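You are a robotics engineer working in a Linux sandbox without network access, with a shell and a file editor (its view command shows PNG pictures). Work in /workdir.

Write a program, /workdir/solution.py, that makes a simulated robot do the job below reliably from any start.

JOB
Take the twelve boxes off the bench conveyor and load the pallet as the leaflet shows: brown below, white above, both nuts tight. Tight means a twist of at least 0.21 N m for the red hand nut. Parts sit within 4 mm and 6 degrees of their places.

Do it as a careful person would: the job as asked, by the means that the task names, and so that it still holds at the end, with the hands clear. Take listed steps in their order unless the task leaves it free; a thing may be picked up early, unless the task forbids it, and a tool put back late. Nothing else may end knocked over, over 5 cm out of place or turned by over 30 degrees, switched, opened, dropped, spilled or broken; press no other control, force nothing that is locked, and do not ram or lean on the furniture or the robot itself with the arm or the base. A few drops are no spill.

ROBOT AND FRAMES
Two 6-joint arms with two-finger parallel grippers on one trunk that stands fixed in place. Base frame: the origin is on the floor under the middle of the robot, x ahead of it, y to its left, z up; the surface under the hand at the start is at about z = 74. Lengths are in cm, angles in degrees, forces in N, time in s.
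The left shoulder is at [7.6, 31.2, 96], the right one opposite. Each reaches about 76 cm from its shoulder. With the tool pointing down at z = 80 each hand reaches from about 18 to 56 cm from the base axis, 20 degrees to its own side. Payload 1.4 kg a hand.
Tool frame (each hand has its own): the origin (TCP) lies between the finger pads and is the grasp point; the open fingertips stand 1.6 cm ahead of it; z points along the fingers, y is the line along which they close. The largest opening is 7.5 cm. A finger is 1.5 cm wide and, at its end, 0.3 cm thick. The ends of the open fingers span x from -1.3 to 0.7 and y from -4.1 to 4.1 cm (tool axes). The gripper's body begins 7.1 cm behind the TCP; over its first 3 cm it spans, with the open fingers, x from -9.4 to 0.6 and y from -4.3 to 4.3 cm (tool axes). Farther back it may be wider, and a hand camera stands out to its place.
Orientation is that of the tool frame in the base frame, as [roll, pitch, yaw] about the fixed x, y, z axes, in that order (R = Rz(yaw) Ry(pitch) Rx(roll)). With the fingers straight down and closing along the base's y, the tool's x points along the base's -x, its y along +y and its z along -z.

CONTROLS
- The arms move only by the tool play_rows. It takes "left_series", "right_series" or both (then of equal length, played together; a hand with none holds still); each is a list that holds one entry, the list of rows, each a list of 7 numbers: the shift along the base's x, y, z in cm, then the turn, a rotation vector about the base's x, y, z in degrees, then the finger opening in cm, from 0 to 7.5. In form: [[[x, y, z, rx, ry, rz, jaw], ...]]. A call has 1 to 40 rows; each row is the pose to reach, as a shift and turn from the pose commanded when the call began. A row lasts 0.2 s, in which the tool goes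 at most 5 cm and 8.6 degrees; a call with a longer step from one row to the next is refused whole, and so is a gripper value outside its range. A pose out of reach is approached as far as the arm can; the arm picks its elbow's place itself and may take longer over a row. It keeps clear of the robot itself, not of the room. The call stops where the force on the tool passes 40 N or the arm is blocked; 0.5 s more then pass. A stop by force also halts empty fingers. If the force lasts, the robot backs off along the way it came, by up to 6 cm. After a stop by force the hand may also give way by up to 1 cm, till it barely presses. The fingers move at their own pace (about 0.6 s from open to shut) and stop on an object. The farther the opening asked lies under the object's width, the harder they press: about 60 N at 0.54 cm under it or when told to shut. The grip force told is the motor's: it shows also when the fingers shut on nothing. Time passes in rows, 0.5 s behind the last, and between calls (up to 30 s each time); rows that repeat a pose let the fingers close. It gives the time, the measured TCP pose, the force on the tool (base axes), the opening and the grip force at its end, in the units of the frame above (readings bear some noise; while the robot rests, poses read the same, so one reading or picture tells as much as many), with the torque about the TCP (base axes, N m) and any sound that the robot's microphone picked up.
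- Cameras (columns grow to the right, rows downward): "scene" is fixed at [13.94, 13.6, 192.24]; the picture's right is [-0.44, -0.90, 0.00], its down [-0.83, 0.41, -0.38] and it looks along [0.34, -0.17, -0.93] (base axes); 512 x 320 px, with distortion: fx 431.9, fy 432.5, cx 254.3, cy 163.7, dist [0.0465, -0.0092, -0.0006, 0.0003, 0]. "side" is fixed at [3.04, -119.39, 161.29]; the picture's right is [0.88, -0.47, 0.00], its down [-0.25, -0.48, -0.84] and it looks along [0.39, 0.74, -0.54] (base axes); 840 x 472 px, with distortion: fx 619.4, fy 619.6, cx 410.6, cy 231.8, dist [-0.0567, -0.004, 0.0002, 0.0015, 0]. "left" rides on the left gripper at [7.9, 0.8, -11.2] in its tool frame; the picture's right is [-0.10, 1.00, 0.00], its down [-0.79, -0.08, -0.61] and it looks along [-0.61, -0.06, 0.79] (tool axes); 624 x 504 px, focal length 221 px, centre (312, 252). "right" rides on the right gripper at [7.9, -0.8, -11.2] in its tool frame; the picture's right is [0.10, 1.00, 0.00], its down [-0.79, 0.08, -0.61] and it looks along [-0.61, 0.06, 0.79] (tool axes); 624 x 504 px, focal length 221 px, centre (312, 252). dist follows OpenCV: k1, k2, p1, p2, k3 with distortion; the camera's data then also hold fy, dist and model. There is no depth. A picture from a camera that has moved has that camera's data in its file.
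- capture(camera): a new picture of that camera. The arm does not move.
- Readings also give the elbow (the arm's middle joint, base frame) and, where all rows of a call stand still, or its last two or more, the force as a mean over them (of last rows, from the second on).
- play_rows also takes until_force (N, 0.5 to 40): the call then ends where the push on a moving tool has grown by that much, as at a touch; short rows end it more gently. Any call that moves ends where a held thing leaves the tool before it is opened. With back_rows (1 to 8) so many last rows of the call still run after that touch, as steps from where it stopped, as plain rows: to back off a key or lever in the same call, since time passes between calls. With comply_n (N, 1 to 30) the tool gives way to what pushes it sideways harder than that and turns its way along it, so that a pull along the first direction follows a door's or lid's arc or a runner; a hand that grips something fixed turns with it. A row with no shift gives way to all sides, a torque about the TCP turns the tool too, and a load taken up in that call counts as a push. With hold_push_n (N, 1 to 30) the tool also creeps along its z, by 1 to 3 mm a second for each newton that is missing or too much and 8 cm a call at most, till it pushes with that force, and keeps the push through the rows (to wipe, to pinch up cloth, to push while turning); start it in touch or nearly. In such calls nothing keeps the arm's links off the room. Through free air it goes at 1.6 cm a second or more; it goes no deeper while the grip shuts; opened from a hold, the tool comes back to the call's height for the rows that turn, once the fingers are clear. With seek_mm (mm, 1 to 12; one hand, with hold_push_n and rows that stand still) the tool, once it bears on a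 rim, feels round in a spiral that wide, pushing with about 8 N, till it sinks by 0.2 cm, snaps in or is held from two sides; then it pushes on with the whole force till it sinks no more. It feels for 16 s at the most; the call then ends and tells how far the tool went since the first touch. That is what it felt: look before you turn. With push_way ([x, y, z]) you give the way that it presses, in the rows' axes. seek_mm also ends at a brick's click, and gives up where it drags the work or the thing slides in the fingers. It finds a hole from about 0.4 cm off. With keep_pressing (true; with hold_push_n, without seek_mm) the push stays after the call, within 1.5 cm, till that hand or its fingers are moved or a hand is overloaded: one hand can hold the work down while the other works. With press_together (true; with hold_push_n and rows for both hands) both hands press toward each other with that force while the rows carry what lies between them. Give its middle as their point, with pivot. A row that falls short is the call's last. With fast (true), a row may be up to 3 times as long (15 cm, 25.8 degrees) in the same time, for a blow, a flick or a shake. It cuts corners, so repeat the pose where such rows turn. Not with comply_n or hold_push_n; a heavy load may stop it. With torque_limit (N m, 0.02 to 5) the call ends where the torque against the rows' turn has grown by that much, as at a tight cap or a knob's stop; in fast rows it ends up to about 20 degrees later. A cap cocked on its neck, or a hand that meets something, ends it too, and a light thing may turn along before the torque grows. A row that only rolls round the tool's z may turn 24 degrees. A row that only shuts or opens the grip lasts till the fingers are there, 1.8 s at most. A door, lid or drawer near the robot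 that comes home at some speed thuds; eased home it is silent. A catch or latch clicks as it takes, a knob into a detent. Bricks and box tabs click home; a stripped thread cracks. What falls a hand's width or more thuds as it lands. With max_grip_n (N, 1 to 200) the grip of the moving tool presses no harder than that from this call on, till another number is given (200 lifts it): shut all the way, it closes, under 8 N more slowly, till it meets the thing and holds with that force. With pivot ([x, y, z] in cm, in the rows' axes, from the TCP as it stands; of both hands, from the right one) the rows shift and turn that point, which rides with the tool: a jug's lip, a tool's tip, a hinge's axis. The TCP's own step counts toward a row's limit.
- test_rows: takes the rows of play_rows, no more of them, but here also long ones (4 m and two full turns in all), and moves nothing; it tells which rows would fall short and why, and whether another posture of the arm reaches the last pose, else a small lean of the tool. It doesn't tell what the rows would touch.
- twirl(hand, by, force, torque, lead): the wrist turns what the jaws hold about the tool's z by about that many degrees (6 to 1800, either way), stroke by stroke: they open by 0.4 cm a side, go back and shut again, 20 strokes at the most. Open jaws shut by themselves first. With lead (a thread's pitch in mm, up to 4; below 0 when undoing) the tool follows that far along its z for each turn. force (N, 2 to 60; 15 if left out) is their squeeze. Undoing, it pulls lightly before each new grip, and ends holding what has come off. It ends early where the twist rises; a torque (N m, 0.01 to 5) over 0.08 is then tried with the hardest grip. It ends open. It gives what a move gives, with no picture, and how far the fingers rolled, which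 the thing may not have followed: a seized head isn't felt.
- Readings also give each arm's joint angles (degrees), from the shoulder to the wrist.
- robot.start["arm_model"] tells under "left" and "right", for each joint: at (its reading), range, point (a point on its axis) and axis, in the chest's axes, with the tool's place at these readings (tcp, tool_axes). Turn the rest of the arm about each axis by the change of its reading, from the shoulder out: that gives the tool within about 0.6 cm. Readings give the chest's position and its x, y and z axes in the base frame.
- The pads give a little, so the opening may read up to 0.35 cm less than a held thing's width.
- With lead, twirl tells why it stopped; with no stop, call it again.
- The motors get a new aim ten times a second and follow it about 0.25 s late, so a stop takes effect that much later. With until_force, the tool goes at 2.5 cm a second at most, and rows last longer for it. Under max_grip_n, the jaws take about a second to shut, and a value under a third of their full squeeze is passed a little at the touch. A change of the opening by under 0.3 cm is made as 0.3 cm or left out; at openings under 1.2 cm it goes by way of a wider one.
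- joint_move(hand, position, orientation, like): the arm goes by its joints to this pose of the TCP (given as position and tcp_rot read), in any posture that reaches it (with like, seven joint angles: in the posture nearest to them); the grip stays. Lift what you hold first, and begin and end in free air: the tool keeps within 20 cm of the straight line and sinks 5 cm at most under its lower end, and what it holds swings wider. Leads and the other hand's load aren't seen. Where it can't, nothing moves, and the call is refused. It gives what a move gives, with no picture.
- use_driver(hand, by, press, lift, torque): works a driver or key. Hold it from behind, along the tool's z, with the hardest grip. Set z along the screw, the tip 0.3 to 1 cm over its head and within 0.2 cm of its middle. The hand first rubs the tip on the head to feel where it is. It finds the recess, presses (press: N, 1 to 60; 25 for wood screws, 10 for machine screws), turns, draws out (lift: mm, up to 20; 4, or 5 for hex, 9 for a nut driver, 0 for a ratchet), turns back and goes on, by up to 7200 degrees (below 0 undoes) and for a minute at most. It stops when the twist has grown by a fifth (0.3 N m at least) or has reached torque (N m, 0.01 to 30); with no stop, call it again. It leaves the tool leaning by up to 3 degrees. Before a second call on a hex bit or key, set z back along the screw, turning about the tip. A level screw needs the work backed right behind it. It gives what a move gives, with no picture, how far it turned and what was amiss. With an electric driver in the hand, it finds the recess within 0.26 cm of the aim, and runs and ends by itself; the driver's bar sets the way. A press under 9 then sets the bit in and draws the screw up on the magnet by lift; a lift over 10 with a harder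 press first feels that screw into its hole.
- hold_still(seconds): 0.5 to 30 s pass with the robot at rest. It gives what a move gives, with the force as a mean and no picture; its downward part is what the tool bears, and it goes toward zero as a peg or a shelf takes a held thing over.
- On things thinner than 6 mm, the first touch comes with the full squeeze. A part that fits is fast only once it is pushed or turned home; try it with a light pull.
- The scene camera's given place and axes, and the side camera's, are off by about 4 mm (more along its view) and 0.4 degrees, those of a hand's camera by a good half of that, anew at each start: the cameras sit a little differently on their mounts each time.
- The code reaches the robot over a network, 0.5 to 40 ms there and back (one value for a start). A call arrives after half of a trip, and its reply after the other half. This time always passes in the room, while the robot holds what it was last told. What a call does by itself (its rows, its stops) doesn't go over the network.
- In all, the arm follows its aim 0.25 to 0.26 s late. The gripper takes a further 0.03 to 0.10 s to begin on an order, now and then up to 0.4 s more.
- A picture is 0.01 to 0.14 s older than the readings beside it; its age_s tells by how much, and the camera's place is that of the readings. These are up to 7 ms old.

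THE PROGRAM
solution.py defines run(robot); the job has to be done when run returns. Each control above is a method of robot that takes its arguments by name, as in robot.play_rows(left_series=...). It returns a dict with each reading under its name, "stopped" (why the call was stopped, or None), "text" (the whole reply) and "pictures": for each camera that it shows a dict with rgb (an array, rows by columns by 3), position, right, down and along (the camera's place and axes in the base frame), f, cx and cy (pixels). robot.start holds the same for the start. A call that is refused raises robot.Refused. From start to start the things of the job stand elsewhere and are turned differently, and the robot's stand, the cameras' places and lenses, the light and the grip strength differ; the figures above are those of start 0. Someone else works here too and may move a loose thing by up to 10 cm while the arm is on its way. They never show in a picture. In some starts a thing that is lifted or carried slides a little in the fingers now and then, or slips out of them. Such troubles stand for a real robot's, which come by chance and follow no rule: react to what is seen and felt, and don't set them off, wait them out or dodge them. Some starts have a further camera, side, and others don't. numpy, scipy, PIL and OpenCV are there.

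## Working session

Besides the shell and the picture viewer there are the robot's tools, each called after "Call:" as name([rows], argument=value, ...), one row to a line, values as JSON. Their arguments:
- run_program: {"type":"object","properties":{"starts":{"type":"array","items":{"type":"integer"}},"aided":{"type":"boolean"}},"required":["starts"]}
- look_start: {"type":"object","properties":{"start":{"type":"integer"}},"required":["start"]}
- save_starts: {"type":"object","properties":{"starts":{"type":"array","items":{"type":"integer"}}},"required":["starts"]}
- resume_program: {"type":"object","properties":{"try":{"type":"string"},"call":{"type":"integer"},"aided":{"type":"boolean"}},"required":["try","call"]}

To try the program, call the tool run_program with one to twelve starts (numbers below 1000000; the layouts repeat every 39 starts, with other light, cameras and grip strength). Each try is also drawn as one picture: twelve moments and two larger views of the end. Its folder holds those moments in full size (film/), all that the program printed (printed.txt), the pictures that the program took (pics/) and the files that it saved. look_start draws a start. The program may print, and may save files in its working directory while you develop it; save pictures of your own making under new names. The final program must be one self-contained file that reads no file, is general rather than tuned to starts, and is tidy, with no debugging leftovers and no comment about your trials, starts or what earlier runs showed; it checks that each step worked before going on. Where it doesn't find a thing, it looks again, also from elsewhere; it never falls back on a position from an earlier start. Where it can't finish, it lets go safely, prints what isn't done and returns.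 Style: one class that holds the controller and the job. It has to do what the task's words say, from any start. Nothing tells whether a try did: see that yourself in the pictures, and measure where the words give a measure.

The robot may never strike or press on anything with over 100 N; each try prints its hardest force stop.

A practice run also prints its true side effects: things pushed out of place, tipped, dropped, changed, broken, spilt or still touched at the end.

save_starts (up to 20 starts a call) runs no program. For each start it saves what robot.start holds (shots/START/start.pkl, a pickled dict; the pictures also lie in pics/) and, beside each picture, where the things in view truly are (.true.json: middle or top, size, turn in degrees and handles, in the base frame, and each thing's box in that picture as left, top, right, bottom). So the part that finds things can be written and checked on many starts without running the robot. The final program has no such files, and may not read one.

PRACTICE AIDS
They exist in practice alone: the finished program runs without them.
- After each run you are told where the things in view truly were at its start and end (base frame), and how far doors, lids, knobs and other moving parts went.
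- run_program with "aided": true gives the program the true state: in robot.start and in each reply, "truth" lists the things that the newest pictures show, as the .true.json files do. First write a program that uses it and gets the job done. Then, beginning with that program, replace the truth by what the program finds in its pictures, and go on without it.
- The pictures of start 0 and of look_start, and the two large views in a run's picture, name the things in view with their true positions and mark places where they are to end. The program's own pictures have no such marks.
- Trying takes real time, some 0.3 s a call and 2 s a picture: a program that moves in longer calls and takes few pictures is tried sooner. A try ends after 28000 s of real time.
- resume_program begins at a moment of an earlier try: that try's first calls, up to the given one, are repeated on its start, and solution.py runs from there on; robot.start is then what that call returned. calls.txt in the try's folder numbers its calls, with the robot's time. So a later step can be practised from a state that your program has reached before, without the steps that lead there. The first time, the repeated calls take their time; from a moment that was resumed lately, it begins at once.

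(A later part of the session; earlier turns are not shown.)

Call:
run_program(starts=[195,158,163,169,170,172,160,166,181,189])

```text
start 195: the program ran to its end; ended at 1387 s after 797 calls; force stops 0; side effects: none; picture: runs/040_start195/film.png
truly, at the start (base frame, cm): transit pallet middle [58.9, -7.2, 81.8], turned -77.0 degrees; brown coupon box middle [38.3, 27.6, 81.7], turned -92.0 degrees; white coupon box middle [43.7, 28.0, 81.7], turned -89.0 degrees; white coupon box middle [50.1, 28.1, 81.7], turned -89.0 degrees; brown coupon box middle [56.5, 28.2, 81.7], turned -91.0 degrees; white coupon box middle [62.9, 28.6, 81.7], turned -90.0 degrees; brown coupon box middle [69.1, 28.9, 81.7], turned -90.0 degrees; white coupon box middle [38.5, 15.7, 81.7], turned 88.0 degrees; brown coupon box middle [43.7, 16.2, 81.7], turned -89.0 degrees; brown coupon box middle [50.0, 15.7, 81.7], turned -90.0 degrees; white coupon box middle [56.5, 16.0, 81.7], turned -90.0 degrees; brown coupon box middle [62.8, 16.8, 81.7], turned -92.0 degrees; white coupon box middle [69.3, 16.2, 81.7], turned -91.0 degrees; layer plate middle [41.2, -44.4, 75.8], turned -93.0 degrees; corner post middle [39.0, 2.3, 80.2], turned -90.0 degrees; corner post middle [39.0, -2.9, 80.2], turned -90.0 degrees
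truly, at the end (base frame, cm): transit pallet middle [56.0, -7.2, 81.8], turned -76.0 degrees; brown coupon box middle [54.6, -1.2, 78.9], turned 104.0 degrees; white coupon box middle [57.4, -13.3, 84.7], turned -76.0 degrees; white coupon box middle [49.2, -2.7, 84.7], turned -76.0 degrees; brown coupon box middle [57.5, -13.3, 78.9], turned 104.0 degrees; white coupon box middle [62.8, -11.7, 84.7], turned 104.0 degrees; brown coupon box middle [52.1, -14.3, 78.9], turned -76.0 degrees; white coupon box middle [54.4, -1.2, 84.7], turned 104.0 degrees; brown coupon box middle [62.9, -12.0, 78.9], turned -76.0 degrees; brown coupon box middle [59.9, -0.1, 78.9], turned -76.0 degrees; white coupon box middle [60.0, 0.0, 84.7], turned 104.0 degrees; brown coupon box middle [49.1, -2.7, 78.9], turned -76.0 degrees; white coupon box middle [52.2, -14.6, 84.7], turned -76.0 degrees; layer plate middle [56.0, -7.2, 83.4], turned -76.0 degrees; corner post middle [59.3, 6.9, 81.8], turned -166.0 degrees; corner post middle [46.5, 3.7, 81.9], turned -166.0 degrees
nut 1 holds a twist of 0.52 N m
nut 2 holds a twist of 0.51 N m

start 158: the program ran to its end; ended at 1657 s after 905 calls; force stops 1, the hardest at 40 N; side effects: none; picture: runs/040_start158/film.png
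truly, at the start (base frame, cm): transit pallet middle [59.5, -15.4, 81.8], turned -91.0 degrees; brown coupon box middle [37.3, 22.9, 81.7], turned -90.0 degrees; white coupon box middle [44.1, 22.9, 81.7], turned -82.0 degrees; white coupon box middle [50.4, 22.7, 81.7], turned -90.0 degrees; brown coupon box middle [56.4, 22.6, 81.7], turned -89.0 degrees; white coupon box middle [62.9, 23.1, 81.7], turned -89.0 degrees; brown coupon box middle [69.3, 22.8, 81.7], turned -91.0 degrees; white coupon box middle [37.9, 10.6, 81.7], turned -93.0 degrees; brown coupon box middle [44.7, 10.3, 81.7], turned -89.0 degrees; brown coupon box middle [50.1, 11.2, 81.7], turned -91.0 degrees; white coupon box middle [56.5, 10.9, 81.7], turned -90.0 degrees; brown coupon box middle [62.4, 10.8, 81.7], turned -91.0 degrees; white coupon box middle [69.6, 10.4, 81.7], turned -98.0 degrees; layer plate middle [41.4, -46.3, 75.8], turned -92.0 degrees; corner post middle [39.0, -2.7, 80.2], turned -90.0 degrees; corner post middle [39.0, -7.9, 80.2], turned -90.0 degrees
truly, at the end (base frame, cm): transit pallet middle [58.0, -15.4, 81.8], turned -93.0 degrees; brown coupon box middle [58.2, -9.3, 78.9], turned -93.0 degrees; white coupon box middle [52.8, -9.0, 84.7], turned -93.0 degrees; brown coupon box middle [57.7, -21.6, 78.9], turned 86.0 degrees; white coupon box middle [64.0, -9.7, 84.7], turned 87.0 degrees; brown coupon box middle [52.2, -21.3, 78.9], turned 87.0 degrees; white coupon box middle [63.1, -21.7, 84.7], turned -93.0 degrees; brown coupon box middle [64.1, -9.5, 78.9], turned -93.0 degrees; brown coupon box middle [63.4, -21.8, 78.9], turned -93.0 degrees; white coupon box middle [57.6, -21.6, 84.7], turned 87.0 degrees; brown coupon box middle [52.8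, -8.9, 78.9], turned -93.0 degrees; white coupon box middle [52.2, -21.4, 84.7], turned 88.0 degrees; layer plate middle [58.0, -15.4, 83.4], turned -93.0 degrees; corner post middle [52.1, -2.1, 81.9], turned -93.0 degrees; corner post middle [65.3, -2.9, 81.8], turned -93.0 degrees; corner post middle [50.7, -27.9, 81.9], turned -94.0 degrees
Trouble: the right arm was stopped: stopped in row 8 (right hand): the force on the tool passed its limit at 40 N (the readings are from after the stop); the commanded pose is now the measured one
Trouble: post 3 is not where it was
Trouble: nut 1 is not where it was
nut 2 holds a twist of 0.62 N m
nut 1 holds a twist of 0.48 N m

start 163: the program ran to its end; ended at 1628 s after 872 calls; force stops 0; side effects: none; picture: runs/040_start163/film.png
truly, at the start (base frame, cm): transit pallet middle [58.2, -15.0, 81.8], turned -102.0 degrees; brown coupon box middle [37.3, 22.9, 81.7], turned -90.0 degrees; white coupon box middle [43.3, 23.0, 81.7], turned -90.0 degrees; white coupon box middle [50.0, 23.0, 81.7], turned -88.0 degrees; brown coupon box middle [56.5, 23.2, 81.7], turned -91.0 degrees; white coupon box middle [62.7, 23.8, 81.7], turned -90.0 degrees; brown coupon box middle [68.3, 23.3, 81.7], turned -92.0 degrees; white coupon box middle [37.9, 11.3, 81.7], turned -94.0 degrees; brown coupon box middle [43.7, 11.2, 81.7], turned -89.0 degrees; brown coupon box middle [50.1, 11.2, 81.7], turned -91.0 degrees; white coupon box middle [56.4, 10.2, 81.7], turned -88.0 degrees; brown coupon box middle [62.7, 11.7, 81.7], turned -93.0 degrees; white coupon box middle [69.1, 11.7, 81.7], turned -91.0 degrees; layer plate middle [42.3, -47.2, 75.8], turned -89.0 degrees; corner post middle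 [39.0, -2.7, 80.2], turned -90.0 degrees; corner post middle [39.0, -7.9, 80.2], turned -90.0 degrees
truly, at the end (base frame, cm): transit pallet middle [58.3, -16.2, 81.8], turned -108.0 degrees; brown coupon box middle [60.0, -10.5, 78.9], turned -108.0 degrees; white coupon box middle [56.4, -22.0, 84.7], turned -107.0 degrees; white coupon box middle [55.0, -8.7, 84.7], turned -108.0 degrees; brown coupon box middle [56.3, -22.2, 78.9], turned 71.0 degrees; white coupon box middle [65.7, -12.2, 84.7], turned -108.0 degrees; brown coupon box middle [51.0, -20.4, 78.9], turned 72.0 degrees; white coupon box middle [61.7, -23.6, 84.7], turned -108.0 degrees; brown coupon box middle [65.4, -12.2, 78.9], turned -108.0 degrees; brown coupon box middle [61.8, -23.9, 78.9], turned -109.0 degrees; white coupon box middle [60.2, -10.2, 84.7], turned -108.0 degrees; brown coupon box middle [55.0, -8.6, 78.9], turned -108.0 degrees; white coupon box middle [51.0, -20.3, 84.7], turned 72.0 degrees; layer plate middle [58.4, -16.2, 83.4], turned -108.0 degrees; corner post middle [56.0, -1.9, 81.9], turned -108.0 degrees; corner post middle [68.6, -6.0, 81.9], turned -108.0 degrees
Trouble: white box 5 is not where it was
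Trouble: white box 5 is not where it was
Trouble: white box 5 is not where it was
Trouble: white box 6 is not where it was
nut 2 holds a twist of 0.45 N m
nut 1 holds a twist of 0.46 N m
Trouble: pallet is not where it was

start 169: the program ran to its end; ended at 2158 s after 699 calls; force stops 0; side effects: none; picture: runs/040_start169/film.png
truly, at the start (base frame, cm): transit pallet middle [59.6, -13.7, 81.8], turned -99.0 degrees; brown coupon box middle [37.3, 22.9, 81.7], turned -90.0 degrees; white coupon box middle [43.7, 23.0, 81.7], turned -89.0 degrees; white coupon box middle [50.1, 23.1, 81.7], turned -89.0 degrees; brown coupon box middle [56.5, 23.2, 81.7], turned -91.0 degrees; white coupon box middle [62.9, 23.1, 81.7], turned -89.0 degrees; brown coupon box middle [69.3, 22.8, 81.7], turned -91.0 degrees; white coupon box middle [36.9, 10.7, 81.7], turned -89.0 degrees; brown coupon box middle [44.6, 10.3, 81.7], turned -91.0 degrees; brown coupon box middle [50.1, 11.2, 81.7], turned -91.0 degrees; white coupon box middle [56.7, 10.7, 81.7], turned -87.0 degrees; brown coupon box middle [62.7, 10.8, 81.7], turned -94.0 degrees; white coupon box middle [68.1, 10.5, 81.7], turned -90.0 degrees; layer plate middle [41.5, -49.1, 75.8], turned -77.0 degrees; corner post middle [39.0, -2.7, 80.2], turned -90.0 degrees; corner post middle [39.0, -7.9, 80.2], turned -90.0 degrees
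truly, at the end (base frame, cm): transit pallet middle [51.7, -14.4, 81.8], turned -95.0 degrees; brown coupon box middle [52.3, -8.3, 78.9], turned -95.0 degrees; white coupon box middle [51.3, -20.4, 84.7], turned -95.0 degrees; white coupon box middle [46.8, -7.9, 84.7], turned -95.0 degrees; brown coupon box middle [51.2, -20.6, 78.9], turned 85.0 degrees; white coupon box middle [57.8, -8.7, 84.7], turned 85.0 degrees; brown coupon box middle [45.6, -20.0, 78.9], turned -95.0 degrees; white coupon box middle [52.4, -8.4, 84.7], turned -95.0 degrees; brown coupon box middle [57.8, -8.9, 78.9], turned -95.0 degrees; brown coupon box middle [56.8, -21.1, 78.9], turned -95.0 degrees; white coupon box middle [56.8, -20.9, 84.7], turned 85.0 degrees; brown coupon box middle [46.7, -7.7, 78.9], turned -95.0 degrees; white coupon box middle [45.7, -20.2, 84.7], turned -95.0 degrees; layer plate middle [51.7, -14.4, 83.4], turned -95.0 degrees; corner post middle [39.0, -2.7, 80.2], turned -90.0 degrees; corner post middle [58.6, 0.8, 74.8], turned 85.0 degrees
Trouble: plate is not where it was
Trouble: the right camera does not see what it should
Trouble: plate is not where it was
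Trouble: post 2 is not where it was
Trouble: no arm can bring post 2 to its place
Trouble: no arm can bring post 2 to its place
Trouble: no arm can bring post 2 to its place
Trouble: no arm can bring post 2 to its place
Trouble: no arm can bring post 2 to its place
Trouble: no arm can bring post 2 to its place
Trouble: no arm can bring post 2 to its place
Trouble: no arm can bring post 2 to its place
Trouble: no arm can bring post 2 to its place
Trouble: no arm can bring post 2 to its place
Trouble: no arm can bring post 2 to its place
Not done: set the corner posts; lay the lid on; put the nuts on; tighten the first nut; tighten the second nut; put the pallet back; clear the hands

start 170: the program ran to its end; ended at 1678 s after 939 calls; force stops 0; side effects: none; picture: runs/040_start170/film.png
truly, at the start (base frame, cm): transit pallet middle [56.7, -9.7, 81.8], turned -91.0 degrees; brown coupon box middle [38.0, 28.0, 81.7], turned -89.0 degrees; white coupon box middle [43.7, 28.0, 81.7], turned -89.0 degrees; white coupon box middle [50.4, 29.4, 81.9], turned -86.0 degrees; brown coupon box middle [56.5, 28.2, 81.7], turned -91.0 degrees; white coupon box middle [62.9, 28.1, 81.7], turned -89.0 degrees; brown coupon box middle [69.1, 28.1, 81.7], turned -87.0 degrees; white coupon box middle [37.7, 16.3, 81.7], turned -86.0 degrees; brown coupon box middle [43.7, 16.2, 81.7], turned -89.0 degrees; brown coupon box middle [49.3, 15.5, 81.7], turned -91.0 degrees; white coupon box middle [57.1, 15.9, 81.7], turned -93.0 degrees; brown coupon box middle [63.1, 15.9, 81.7], turned -84.0 degrees; white coupon box middle [68.9, 15.6, 81.7], turned -90.0 degrees; layer plate middle [42.5, -39.8, 75.8], turned -89.0 degrees; corner post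 middle [39.0, 2.3, 80.2], turned -90.0 degrees; corner post middle [39.0, -2.9, 80.2], turned -90.0 degrees
truly, at the end (base frame, cm): transit pallet middle [57.0, -9.5, 81.8], turned -96.0 degrees; brown coupon box middle [63.0, -4.0, 78.9], turned -96.0 degrees; white coupon box middle [56.5, -15.6, 84.7], turned -95.0 degrees; white coupon box middle [51.8, -3.0, 84.7], turned -95.0 degrees; brown coupon box middle [56.4, -15.7, 78.9], turned 84.0 degrees; white coupon box middle [62.0, -16.2, 84.7], turned -95.0 degrees; brown coupon box middle [50.9, -15.0, 78.9], turned -96.0 degrees; white coupon box middle [57.5, -3.4, 84.7], turned -95.0 degrees; brown coupon box middle [61.9, -16.3, 78.9], turned -96.0 degrees; brown coupon box middle [57.6, -3.6, 78.9], turned -95.0 degrees; white coupon box middle [62.9, -4.0, 84.7], turned -95.0 degrees; brown coupon box middle [52.0, -2.8, 78.9], turned -96.0 degrees; white coupon box middle [50.9, -15.1, 84.7], turned -95.0 degrees; layer plate middle [56.9, -9.5, 83.4], turned -95.0 degrees; corner post middle [64.8, 2.6, 81.9], turned -6.0 degrees; corner post middle [51.6, 4.0, 81.8], turned 175.0 degrees
Trouble: the left arm was stopped: stopped in row 6 (left hand): the held thing left the tool; the commanded pose is now the measured one
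Trouble: white box 3 is not where it was
Trouble: post 3 does not go in
nut 2 holds a twist of 0.43 N m
nut 1 holds a twist of 0.43 N m

start 172: the program ran to its end; ended at 1113 s after 402 calls; force stops 0; side effects: none; picture: runs/040_start172/film.png
truly, at the start (base frame, cm): transit pallet middle [56.4, -20.2, 81.8], turned -84.0 degrees; brown coupon box middle [32.3, 18.0, 81.7], turned -88.0 degrees; white coupon box middle [38.2, 19.9, 81.9], turned 91.0 degrees; white coupon box middle [44.9, 18.4, 81.7], turned -94.0 degrees; brown coupon box middle [51.5, 18.2, 81.7], turned -91.0 degrees; white coupon box middle [57.1, 18.0, 81.7], turned -92.0 degrees; brown coupon box middle [64.3, 17.8, 81.7], turned -91.0 degrees; white coupon box middle [32.3, 6.0, 81.7], turned -89.0 degrees; brown coupon box middle [39.3, 5.4, 81.7], turned -90.0 degrees; brown coupon box middle [45.0, 6.0, 81.7], turned -92.0 degrees; white coupon box middle [52.5, 5.4, 81.7], turned -92.0 degrees; brown coupon box middle [57.9, 5.2, 81.7], turned -90.0 degrees; white coupon box middle [64.3, 6.2, 81.7], turned -91.0 degrees; layer plate middle [36.7, -48.3, 75.8], turned -88.0 degrees; corner post middle [34.0, -7.7, 80.2], turned -90.0 degrees; corner post middle [34.0, -12.9, 80.2], turned -90.0 degrees
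truly, at the end (base frame, cm): transit pallet middle [49.7, -20.6, 81.8], turned -91.0 degrees; brown coupon box middle [49.9, -14.6, 78.9], turned -91.0 degrees; white coupon box middle [38.2, 19.9, 81.9], turned 91.0 degrees; white coupon box middle [44.9, 18.4, 81.7], turned -94.0 degrees; brown coupon box middle [44.3, -14.3, 78.9], turned -91.0 degrees; white coupon box middle [42.9, 30.2, 76.7], turned 178.0 degrees; brown coupon box middle [44.0, -26.5, 78.9], turned -91.0 degrees; white coupon box middle [32.3, 5.6, 81.7], turned -88.0 degrees; brown coupon box middle [55.5, -14.7, 78.9], turned -91.0 degrees; brown coupon box middle [55.3, -27.0, 78.9], turned -91.0 degrees; white coupon box middle [52.5, 5.4, 81.7], turned -92.0 degrees; brown coupon box middle [49.6, -26.8, 78.9], turned -91.0 degrees; white coupon box middle [64.3, 6.2, 81.7], turned -91.0 degrees; layer plate middle [36.7, -48.3, 75.8], turned -88.0 degrees; corner post middle [34.0, -7.7, 80.2], turned -90.0 degrees; corner post middle [34.0, -12.9, 80.2], turned -90.0 degrees
Trouble: the right camera does not see what it should
Trouble: the right arm was stopped: stopped in row 5 (right hand): the held thing left the tool; the commanded pose is now the measured one
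Trouble: the left arm was stopped: stopped in row 3 (left hand): the held thing left the tool; the commanded pose is now the measured one
Trouble: brown box 5 is not where it was
Trouble: plate is not where it was
Trouble: plate is not where it was
Trouble: plate is not where it was
Trouble: plate is not where it was
Trouble: plate is not where it was
Trouble: plate is not where it was
Trouble: plate is not where it was
Trouble: plate is not where it was
Trouble: plate is not where it was
Trouble: plate is not where it was
Trouble: plate is not where it was
Trouble: plate is not where it was
Not done: lay the plate on; load the white boxes; set the corner posts; lay the lid on; put the nuts on; tighten the first nut; tighten the second nut; put the pallet back; clear the hands

start 160: the program ran to its end; ended at 1257 s after 682 calls; force stops 0; side effects: none; picture: runs/040_start160/film.png
truly, at the start (base frame, cm): transit pallet middle [45.4, -15.4, 81.8], turned -85.0 degrees; brown coupon box middle [23.1, 23.7, 81.7], turned -92.0 degrees; white coupon box middle [29.3, 22.9, 81.7], turned -93.0 degrees; white coupon box middle [35.1, 23.1, 81.7], turned -89.0 degrees; brown coupon box middle [41.9, 23.0, 81.7], turned -97.0 degrees; white coupon box middle [47.9, 23.1, 81.7], turned -89.0 degrees; brown coupon box middle [54.3, 22.8, 81.7], turned -91.0 degrees; white coupon box middle [22.6, 11.7, 81.7], turned -88.0 degrees; brown coupon box middle [28.7, 11.2, 81.7], turned -89.0 degrees; brown coupon box middle [35.0, 10.8, 81.7], turned -93.0 degrees; white coupon box middle [42.2, 10.8, 81.7], turned -97.0 degrees; brown coupon box middle [47.9, 11.2, 81.7], turned -90.0 degrees; white coupon box middle [53.4, 11.2, 81.7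], turned -93.0 degrees; layer plate middle [28.0, -50.1, 75.8], turned -87.0 degrees; corner post middle [24.0, -2.7, 80.2], turned -90.0 degrees; corner post middle [24.0, -7.9, 80.2], turned -90.0 degrees
truly, at the end (base frame, cm): transit pallet middle [45.4, -15.3, 81.8], turned -85.0 degrees; brown coupon box middle [39.2, -9.7, 78.9], turned -85.0 degrees; white coupon box middle [44.9, -9.3, 84.7], turned -85.0 degrees; white coupon box middle [51.7, -21.2, 84.7], turned -86.0 degrees; brown coupon box middle [40.4, -22.0, 78.9], turned -84.0 degrees; white coupon box middle [39.5, -9.8, 84.7], turned -85.0 degrees; brown coupon box middle [44.9, -9.2, 78.9], turned -85.0 degrees; white coupon box middle [40.5, -22.0, 84.7], turned -85.0 degrees; brown coupon box middle [51.6, -21.1, 78.9], turned -85.0 degrees; brown coupon box middle [50.5, -8.9, 78.9], turned -85.0 degrees; white coupon box middle [50.6, -8.8, 84.7], turned 95.0 degrees; brown coupon box middle [45.9, -21.5, 78.9], turned -85.0 degrees; white coupon box middle [46.1, -21.6, 84.7], turned -85.0 degrees; layer plate middle [45.5, -15.4, 83.4], turned -85.0 degrees; corner post middle [50.9, -1.9, 81.8], turned -85.0 degrees; corner post middle [40.0, -28.7, 81.9], turned -85.0 degrees
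Trouble: the right arm was stopped: stopped in row 6 (right hand): the held thing left the tool; the commanded pose is now the measured one
Trouble: the fingers missed nut 2
nut 1 holds a twist of 0.44 N m
nut 2 holds a twist of 0.43 N m

start 166: the program ran to its end; ended at 1329 s after 759 calls; force stops 0; side effects: none; picture: runs/040_start166/film.png
truly, at the start (base frame, cm): transit pallet middle [53.6, -15.4, 81.8], turned -85.0 degrees; brown coupon box middle [33.0, 22.4, 81.7], turned -95.0 degrees; white coupon box middle [38.7, 23.0, 81.7], turned -89.0 degrees; white coupon box middle [45.4, 23.0, 81.7], turned -88.0 degrees; brown coupon box middle [52.1, 22.8, 81.7], turned -95.0 degrees; white coupon box middle [57.9, 23.1, 81.7], turned -89.0 degrees; brown coupon box middle [65.7, 23.0, 81.7], turned -90.0 degrees; white coupon box middle [31.7, 8.9, 81.9], turned 95.0 degrees; brown coupon box middle [38.7, 11.2, 81.7], turned -89.0 degrees; brown coupon box middle [44.2, 11.4, 81.7], turned -89.0 degrees; white coupon box middle [51.8, 9.7, 81.9], turned 83.0 degrees; brown coupon box middle [57.9, 11.2, 81.7], turned -90.0 degrees; white coupon box middle [65.6, 10.1, 81.7], turned -91.0 degrees; layer plate middle [36.8, -45.9, 75.8], turned -93.0 degrees; corner post middle [34.0, -2.7, 80.2], turned -90.0 degrees; corner post middle [34.0, -7.9, 80.2], turned -90.0 degrees
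truly, at the end (base frame, cm): transit pallet middle [53.7, -15.3, 81.8], turned -84.0 degrees; white coupon box middle [59.8, -21.1, 84.7], turned -85.0 degrees; white coupon box middle [53.1, -9.3, 84.7], turned -85.0 degrees; brown coupon box middle [53.1, -9.1, 78.9], turned 96.0 degrees; white coupon box middle [47.4, -10.0, 84.7], turned -85.0 degrees; brown coupon box middle [49.0, -22.2, 78.9], turned 96.0 degrees; white coupon box middle [58.7, -8.8, 84.7], turned 96.0 degrees; brown coupon box middle [58.8, -8.6, 78.9], turned -84.0 degrees; brown coupon box middle [60.0, -21.0, 78.9], turned -84.0 degrees; white coupon box middle [54.1, -21.6, 84.7], turned 96.0 degrees; brown coupon box middle [47.6, -9.9, 78.9], turned -84.0 degrees; white coupon box middle [48.8, -22.1, 84.7], turned -84.0 degrees; layer plate middle [53.7, -15.4, 83.4], turned -84.0 degrees; corner post middle [58.9, -1.8, 81.8], turned -84.0 degrees; corner post middle [45.8, -3.2, 81.9], turned -84.0 degrees; corner post middle [48.5, -28.8, 81.9], turned 96.0 degrees
nut 2 holds a twist of 0.56 N m
nut 1 holds a twist of 0.55 N m

start 181: the program ran to its end; ended at 1266 s after 731 calls; force stops 0; side effects: none; picture: runs/040_start181/film.png
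truly, at the start (base frame, cm): transit pallet middle [52.3, -10.4, 81.8], turned -91.0 degrees; brown coupon box middle [27.3, 27.9, 81.7], turned -90.0 degrees; white coupon box middle [33.7, 28.0, 81.7], turned -89.0 degrees; white coupon box middle [40.1, 28.1, 81.7], turned -89.0 degrees; brown coupon box middle [46.4, 28.1, 81.7], turned -89.0 degrees; white coupon box middle [52.9, 28.1, 81.7], turned -89.0 degrees; brown coupon box middle [58.7, 28.7, 81.7], turned -93.0 degrees; white coupon box middle [27.9, 15.7, 81.7], turned -91.0 degrees; brown coupon box middle [34.4, 15.3, 81.7], turned -87.0 degrees; brown coupon box middle [40.1, 16.2, 81.7], turned -91.0 degrees; white coupon box middle [46.6, 16.3, 81.7], turned -97.0 degrees; brown coupon box middle [52.9, 16.2, 81.7], turned -90.0 degrees; white coupon box middle [60.1, 15.5, 81.7], turned -93.0 degrees; layer plate middle [30.9, -42.5, 75.8], turned -91.0 degrees; corner post middle [29.0, 2.3, 80.2], turned -90.0 degrees; corner post middle [29.0, -2.9, 80.2], turned -90.0 degrees
truly, at the end (base frame, cm): transit pallet middle [49.4, -10.9, 81.8], turned -94.0 degrees; brown coupon box middle [55.3, -5.2, 78.9], turned -94.0 degrees; white coupon box middle [49.0, -17.0, 84.7], turned -93.0 degrees; white coupon box middle [49.8, -4.8, 84.7], turned -93.0 degrees; brown coupon box middle [44.3, -4.3, 78.9], turned -94.0 degrees; white coupon box middle [44.1, -4.5, 84.7], turned -94.0 degrees; brown coupon box middle [43.6, -16.8, 78.9], turned -94.0 degrees; white coupon box middle [54.7, -17.5, 84.7], turned -94.0 degrees; brown coupon box middle [54.5, -17.5, 78.9], turned -94.0 degrees; brown coupon box middle [49.9, -4.6, 78.9], turned -94.0 degrees; white coupon box middle [55.2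, -5.3, 84.7], turned -94.0 degrees; brown coupon box middle [49.1, -16.9, 78.9], turned -93.0 degrees; white coupon box middle [43.4, -16.8, 84.7], turned -94.0 degrees; layer plate middle [49.3, -10.9, 83.4], turned -94.0 degrees; corner post middle [56.8, 1.6, 81.8], turned -4.0 degrees; corner post middle [43.6, 2.4, 81.9], turned -94.0 degrees
nut 1 holds a twist of 0.58 N m
nut 2 holds a twist of 0.56 N m

start 189: the program ran to its end; ended at 1257 s after 715 calls; force stops 0; side effects: none; picture: runs/040_start189/film.png
truly, at the start (base frame, cm): transit pallet middle [56.2, -25.0, 81.8], turned -84.0 degrees; brown coupon box middle [32.3, 12.9, 81.7], turned -90.0 degrees; white coupon box middle [40.0, 13.0, 81.7], turned -89.0 degrees; white coupon box middle [45.1, 13.1, 81.7], turned -89.0 degrees; brown coupon box middle [50.8, 13.0, 81.7], turned -96.0 degrees; white coupon box middle [56.5, 13.4, 81.7], turned -90.0 degrees; brown coupon box middle [64.3, 12.8, 81.7], turned -91.0 degrees; white coupon box middle [32.3, 1.0, 81.7], turned -89.0 degrees; brown coupon box middle [39.1, 0.1, 81.7], turned -89.0 degrees; brown coupon box middle [45.6, 0.8, 81.7], turned -96.0 degrees; white coupon box middle [51.5, 1.0, 81.7], turned -90.0 degrees; brown coupon box middle [58.8, 1.4, 81.7], turned -88.0 degrees; white coupon box middle [64.3, 1.2, 81.7], turned -91.0 degrees; layer plate middle [38.0, -56.5, 75.8], turned -90.0 degrees; corner post middle [34.0, -12.7, 80.2], turned -90.0 degrees; corner post middle [34.0, -17.9, 80.2], turned -90.0 degrees
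truly, at the end (base frame, cm): transit pallet middle [54.8, -24.7, 81.8], turned -73.0 degrees; brown coupon box middle [53.0, -18.9, 78.9], turned -72.0 degrees; white coupon box middle [56.6, -30.6, 84.7], turned 108.0 degrees; white coupon box middle [47.7, -20.7, 84.7], turned -72.0 degrees; brown coupon box middle [47.5, -20.6, 78.9], turned -73.0 degrees; white coupon box middle [58.2, -17.2, 84.7], turned 108.0 degrees; brown coupon box middle [51.4, -32.2, 78.9], turned -73.0 degrees; white coupon box middle [61.8, -28.9, 84.7], turned -72.0 degrees; brown coupon box middle [58.4, -17.0, 78.9], turned -73.0 degrees; brown coupon box middle [62.1, -29.0, 78.9], turned -73.0 degrees; white coupon box middle [52.8, -19.1, 84.7], turned -72.0 degrees; brown coupon box middle [56.7, -30.6, 78.9], turned -73.0 degrees; white coupon box middle [51.4, -32.4, 84.7], turned -73.0 degrees; layer plate middle [54.8, -24.7, 83.4], turned -72.0 degrees; corner post middle [57.2, -10.4, 81.9], turned -73.0 degrees; corner post middle [65.0, -35.0, 81.9], turned 107.0 degrees
nut 1 holds a twist of 0.47 N m
nut 2 holds a twist of 0.44 N m
```

```bash
cd /workdir; cmp solution.py solution_v39.py && echo same; grep -n "misses" solution.py; grep -n "def confirm" -A60 solution.py | head -120
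```

```text
same
679:        self.misses = Counter()             # how often each part was not recognized where it was expected
1177:        """Learn from where the free arm has come to rest; small misses are mostly chance."""
1547:            if fit < needed / 2 ** self.misses[name]:    # what keeps turning up again is just hard to see
1548:                self.misses[name] += 1
1536:    def confirm(self, view, *names):
1537-        """Make sure by a hand camera's picture where these parts are."""
1538-        for name in names:
1539-            fit, held = view.verdict.fits.get(name, GOOD), self.parent[name] in SIDE
1540-            needed = POOR / 2 if held else POOR if name in self.parent.values() else FAIR
1541-            if held:
1542-                fit = self.check_grip(view, name)
1543-            elif fit < CLEAR and needed == FAIR:
1544-                poses = self.world(name) @ shift(*np.transpose(NEAR_MISSES))
1545-                refit = self.best_fit([view], name, [(T, FOUND) for T in poses], 8).fit
1546-                fit = refit if refit > CLEAR else fit
1547-            if fit < needed / 2 ** self.misses[name]:    # what keeps turning up again is just hard to see
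1548-                self.misses[name] += 1
1549-                self.doubtful.append(name)
1550-                raise RuntimeError(f"{name} is not where it was")
1551-
1552-    # ---- picking and placing
1553-
1554-    def close_on(self, hand, name, width, force):
1555-        """Shut the fingers, wait till they press steadily, and make sure that they have met something."""
1556-        reply = self.play(hand, self.posture(hand), jaw=0, hold=2, max_grip_n=force)
1557-        for _ in range(8):
1558-            before = self.opening[hand]
1559-            if reply[hand + "_gripper_force"] > 20 and before < width + 0.03:
1560-                break
1561-            reply = self.robot.hold_still(seconds=0.6)
1562-            self.take_reply(reply, [])
1563-            if reply[hand + "_gripper_force"] > 15 and self.opening[hand] > before - 0.03:
1564-                break
1565-        if self.opening[hand] < width - 0.6:
1566-            raise RuntimeError(f"the fingers missed {name}")
1567-
1568-    def let_go(self, hand, opening):
1569-        """Ease off, open the fingers and draw them clear."""
1570-        self.glide(hand, self.world(hand), free=False)
1571-        self.trim[hand] = self.trim[hand].clip(-0.3, 0.3)
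1572-        self.glide(hand, self.world(hand), jaw=opening, hold=1, free=False)
1573-        name = self.load(hand)
1574-        if name:
1575-            self.put(name, self.world(name), SET_DOWN)
1576-        self.glide(hand, backed(self.world(hand), HOVER), pace=1.2, hold=1)
1577-
1578-    def come_over(self, hand, name, approach, opening):
1579-        """Hover over a part and look. Tells whether the part lies as it did when the approach was planned."""
1580-        self.park(OTHER[hand])
1581-        planned = self.world(name) @ approach
1582-        self.travel(hand, backed(planned, HOVER), opening)
1583-        self.doubt(name, JOSTLED)
1584-        self.confirm(self.look(hand), name)
1585-        return norm(difference(planned, self.world(name) @ approach) * (1, 1, 1, 0.15, 0.15, 0.15)) < 1
1586-
1587-    def reach_down(self, hand, target):
1588-        """Lower the hovering hand, and make sure that nothing was in its way."""
1589-        goals = [backed(target, HOVER - 0.5), target]
1590-        for tolerance in (0.3, 0.55, 0.7, 0.7):
1591-            self.glide(hand, *goals)
1592-            miss, goals = difference(target, self.world(hand))[:3], [target]
1593-            if norm(miss) < tolerance:
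1594-                return
1595-            if miss[2] > 1.3:
1596-                break
```

```bash
cd /workdir; ls runs/040_start172 runs/040_start169; cat runs/040_start172/printed.txt | tail -40; ls runs/040_start172/pics | grep png | tail -70 | tr '\n' ' '; echo; wc -l runs/040_start172/calls.txt; cat w/t83.py; grep -n "colour > 0.35" -B45 -A12 solution.py
```

```text
runs/040_start169:
calls.txt
film
film.png
pics
printed.txt
solution.py

runs/040_start172:
calls.txt
film
film.png
pics
printed.txt
solution.py
Trouble: the right camera does not see what it should
Trouble: the right arm was stopped: stopped in row 5 (right hand): the held thing left the tool; the commanded pose is now the measured one
Trouble: the left arm was stopped: stopped in row 3 (left hand): the held thing left the tool; the commanded pose is now the measured one
Trouble: brown box 5 is not where it was
Trouble: plate is not where it was
Trouble: plate is not where it was
Trouble: plate is not where it was
Trouble: plate is not where it was
Trouble: plate is not where it was
Trouble: plate is not where it was
Trouble: plate is not where it was
Trouble: plate is not where it was
Trouble: plate is not where it was
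Trouble: plate is not where it was
Trouble: plate is not where it was
Trouble: plate is not where it was
Not done: lay the plate on; load the white boxes; set the corner posts; lay the lid on; put the nuts on; tighten the first nut; tighten the second nut; put the pallet back; clear the hands
229_scene.png 231_left.png 233_left.png 236_left.png 241_left.png 243_left.png 248_left.png 253_right.png 257_right.png 259_right.png 273_scene.png 275_left.png 279_right.png 282_right.png 286_right.png 288_right.png 294_right.png 296_right.png 299_right.png 303_scene.png 305_right.png 307_right.png 309_right.png 315_scene.png 317_right.png 319_right.png 321_right.png 324_right.png 326_right.png 330_scene.png 332_right.png 334_right.png 336_right.png 339_right.png 341_right.png 345_scene.png 347_right.png 349_right.png 351_right.png 355_scene.png 357_right.png 359_right.png 361_right.png 363_right.png 369_scene.png 371_right.png 373_right.png 375_right.png 377_right.png 383_scene.png 385_right.png 387_right.png 389_right.png 393_scene.png 395_right.png 397_right.png 399_right.png 401_right.png 407_scene.png 409_right.png 411_right.png 413_right.png 418_scene.png 420_right.png 422_right.png 424_right.png 429_scene.png 431_right.png 433_right.png 435_right.png 
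402 runs/040_start172/calls.txt
import cv2,sys,numpy as np
d=sys.argv[1];ims=[]
for n in sys.argv[2:]:
    import glob
    f=glob.glob(f'/workdir/runs/{d}/pics/{int(n):03d}_*.png')[0];im=cv2.imread(f)[:340];im=cv2.resize(im,(520,284));cv2.putText(im,f.split('/')[-1],(4,16),0,.5,(0,255,255),1);ims.append(im)
while len(ims)%3: ims.append(0*ims[0])
cv2.imwrite('/workdir/w/a.png',np.vstack([np.hstack(ims[i:i+3]) for i in range(0,len(ims),3)]))
860-        """Where a camera's direction is very uncertain, get it roughly right from the picture as a whole."""
861-        basis = twist_basis(self.world(view.frame))
862-        rows = solve(basis, self.leverage(view.frame))
863-        spread = rows @ self.covariance @ rows.T
864-        if np.trace(spread[3:, 3:]) > 2 ** 2:
865-            drawing = self.draw(view)
866-            edges = edge_points(view, drawing)
867-            if len(edges.uv) > 100:
868-                motion = -align_pictures(view, paint(view, drawing, 200), edges, edges.owner >= 0, view.eye,
869-                                         np.linalg.cholesky(spread), self.random)
870-                matrix = basis.T @ edges.slope.T @ edges.slope @ basis / (len(edges.uv) * 1.5 ** 2)
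871-                gain = self.covariance @ rows.T @ solve(np.eye(6) + matrix @ spread, matrix)
872-                self.correct(gain @ motion)
873-                self.covariance = self.covariance - gain @ rows @ self.covariance
874-
875-    def track(self, view):
876-        """Correct the model by a picture. Tells how well each part in view fits, and how many edges speak for it."""
877-        self.align(view)
878-        prior, change = self.covariance, np.zeros(len(self.covariance))
879-        for reach in (12, 5, 3):
880-            drawing = self.draw(view)
881-            edges, drawn = edge_points(view, drawing), paint(view, drawing, 10 + 4 * reach)
882-            count = np.bincount(edges.owner, minlength=len(self.parts))
883-            step, covariance, fits, support = -change, prior, {}, Counter()
884-            if count.sum() == 0:
885-                break
886-            match_edges(view, drawn, edges, reach)
887-            for number in sorted(np.flatnonzero(count >= 6), key=lambda k: (self.parts[k] == "conveyor", -count[k])):
888-                name, own, surfaces = self.parts[number], edges.owner == number, drawing.owner == number
889-                if name in ("bench", "leaflet"):
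890-                    continue
891-                basis = twist_basis(self.world(name))
892-                rows = solve(basis, self.leverage(name) - self.leverage(view.frame))
893-                looseness = np.repeat((0.15, 0.4) if name == "conveyor" else (0.025, 0.12), 3)
894-                expected, spread = rows @ step, rows @ covariance @ rows.T + np.diag(looseness ** 2)
895-                matrix, evidence, agreement = fit_motion(edges.slope[own] @ basis, edges.shifts[own],
896-                                                         edges.merit[own], expected, spread, reach, self.random)
897-                telling = ((edges.contrast[own] / 12) ** 2).clip(0.3 * (edges.beyond[own] != number), 1)
898-                outline = np.average(agreement, weights=telling)
899-                if reach > 3 or name == "conveyor":
900-                    outline *= 1.5
901-                elif not view.far:
902-                    outline = weakest_agreement(agreement, edges.normal[own] * telling[:, None] ** 0.5)
903-                colour = np.average([1, *drawing.likeness[surfaces]], weights=[8, *drawing.area[surfaces]])
904-                support[name] = (agreement - 0.5).sum() * (name != "conveyor")    # its model is rough
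905:                fit = outline * (colour > 0.35 or name in ("rack", "pallet") or self.parent[name] is not None)
906-                if not 0 < fit < FAIR or count[number] >= 25 or agreement.mean() < 0.1:
907-                    fits[name] = fit
908-                if fit > FAIR:
909-                    gain = covariance @ rows.T @ np.linalg.inv(np.eye(6) + matrix @ spread)
910-                    step = step + gain @ (evidence - matrix @ expected)
911-                    covariance = covariance - gain @ matrix @ rows @ covariance
912-            self.correct(step)
913-            change += step
914-        self.covariance = (covariance + covariance.T) / 2
915-        weight = dict(zip(self.parts, count.clip(0, 300)))
916-        load = [name for name in fits if self.rides_on(name, "pallet")]
917-        around = [name for name in fits if self.parent[name] not in SIDE]
```

```bash
cd /workdir; cat runs/040_start169/printed.txt | tail -20; ls runs/040_start169/pics | grep png | tail -50 | tr '\n' ' '; echo; tail -60 runs/040_start169/calls.txt | cut -c1-160; ls runs/040_start169/film
```

```text
Trouble: plate is not where it was
Trouble: the right camera does not see what it should
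Trouble: plate is not where it was
Trouble: post 2 is not where it was
Trouble: no arm can bring post 2 to its place
Trouble: no arm can bring post 2 to its place
Trouble: no arm can bring post 2 to its place
Trouble: no arm can bring post 2 to its place
Trouble: no arm can bring post 2 to its place
Trouble: no arm can bring post 2 to its place
Trouble: no arm can bring post 2 to its place
Trouble: no arm can bring post 2 to its place
Trouble: no arm can bring post 2 to its place
Trouble: no arm can bring post 2 to its place
Trouble: no arm can bring post 2 to its place
Not done: set the corner posts; lay the lid on; put the nuts on; tighten the first nut; tighten the second nut; put the pallet back; clear the hands
569_right.png 573_left.png 577_scene.png 579_left.png 583_right.png 587_left.png 589_left.png 594_right.png 598_scene.png 600_left.png 604_right.png 608_left.png 612_right.png 617_left.png 621_scene.png 623_left.png 627_right.png 631_left.png 633_left.png 638_right.png 642_scene.png 644_left.png 648_right.png 652_left.png 656_right.png 661_left.png 665_scene.png 667_left.png 671_right.png 675_left.png 679_right.png 684_left.png 688_scene.png 690_left.png 694_right.png 698_left.png 702_right.png 706_left.png 711_scene.png 713_left.png 717_right.png 721_left.png 723_left.png 727_right.png 731_scene.png 733_left.png 737_right.png 741_left.png 743_left.png 747_right.png 
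640 1856.7 s joint_move
641 1861.9 s play_rows
642 1861.9 s capture
643 1876.5 s play_rows
644 1877.2 s joint_move
645 1882.6 s play_rows
646 1882.6 s capture
647 1901.4 s play_rows
648 1902.1 s joint_move
649 1907.3 s play_rows
650 1907.3 s capture
651 1925.8 s play_rows
652 1926.5 s joint_move
653 1931.4 s play_rows
654 1931.4 s capture
655 1943.5 s hold_still
656 1948.5 s play_rows
657 1949.2 s joint_move
658 1949.2 s capture
659 1954.8 s play_rows
660 1954.9 s capture
661 1965.9 s play_rows
662 1966.7 s joint_move
663 1971.8 s play_rows
664 1971.8 s capture
665 1985.6 s play_rows
666 1986.3 s joint_move
667 1991.5 s play_rows
668 1991.5 s capture
669 2003.8 s play_rows
670 2003.8 s capture
671 2022.2 s play_rows
672 2023.0 s joint_move
673 2028.3 s play_rows
674 2028.3 s capture
675 2043.5 s hold_still
676 2048.9 s play_rows
677 2049.6 s joint_move
678 2049.7 s capture
679 2055.2 s play_rows
680 2055.3 s capture
681 2067.6 s play_rows
682 2068.3 s joint_move
683 2073.5 s play_rows
684 2073.5 s capture
685 2088.3 s play_rows
686 2089.1 s joint_move
687 2094.4 s play_rows
688 2094.5 s capture
689 2110.5 s play_rows
690 2110.5 s capture
691 2127.3 s play_rows
692 2128.0 s joint_move
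693 2133.2 s play_rows
694 2133.2 s capture
695 2148.8 s hold_still
696 2154.0 s play_rows
697 2154.7 s joint_move
698 2156.2 s hold_still
699 2157.7 s hold_still
00_0s.png
01_52s.png
02_183s.png
03_308s.png
04_470s.png
05_681s.png
06_994s.png
07_1203s.png
08_1412s.png
09_1620s.png
10_1949s.png
11_2158s.png
```

```bash
cd /workdir; python w/t83.py 040_start172 273 279 282 286 288 294 305 309 431 && cp w/a.png w/a172.png; ls runs/040_start169/pics | grep png | awk -F_ '$1>380 && $1<530' | tr '\n' ' '
```

```text
381_right.png 385_right.png 387_right.png 396_right.png 398_right.png 402_right.png 404_right.png 410_right.png 412_right.png 417_right.png 419_right.png 425_right.png 431_right.png 437_right.png 441_left.png 446_left.png 448_left.png 455_left.png 457_left.png 461_left.png 463_left.png 468_left.png 473_right.png 477_right.png 479_right.png 485_right.png 487_right.png 489_right.png 493_right.png 495_right.png 506_right.png 510_scene.png 512_right.png 516_left.png 518_left.png 523_right.png 527_left.png 
```

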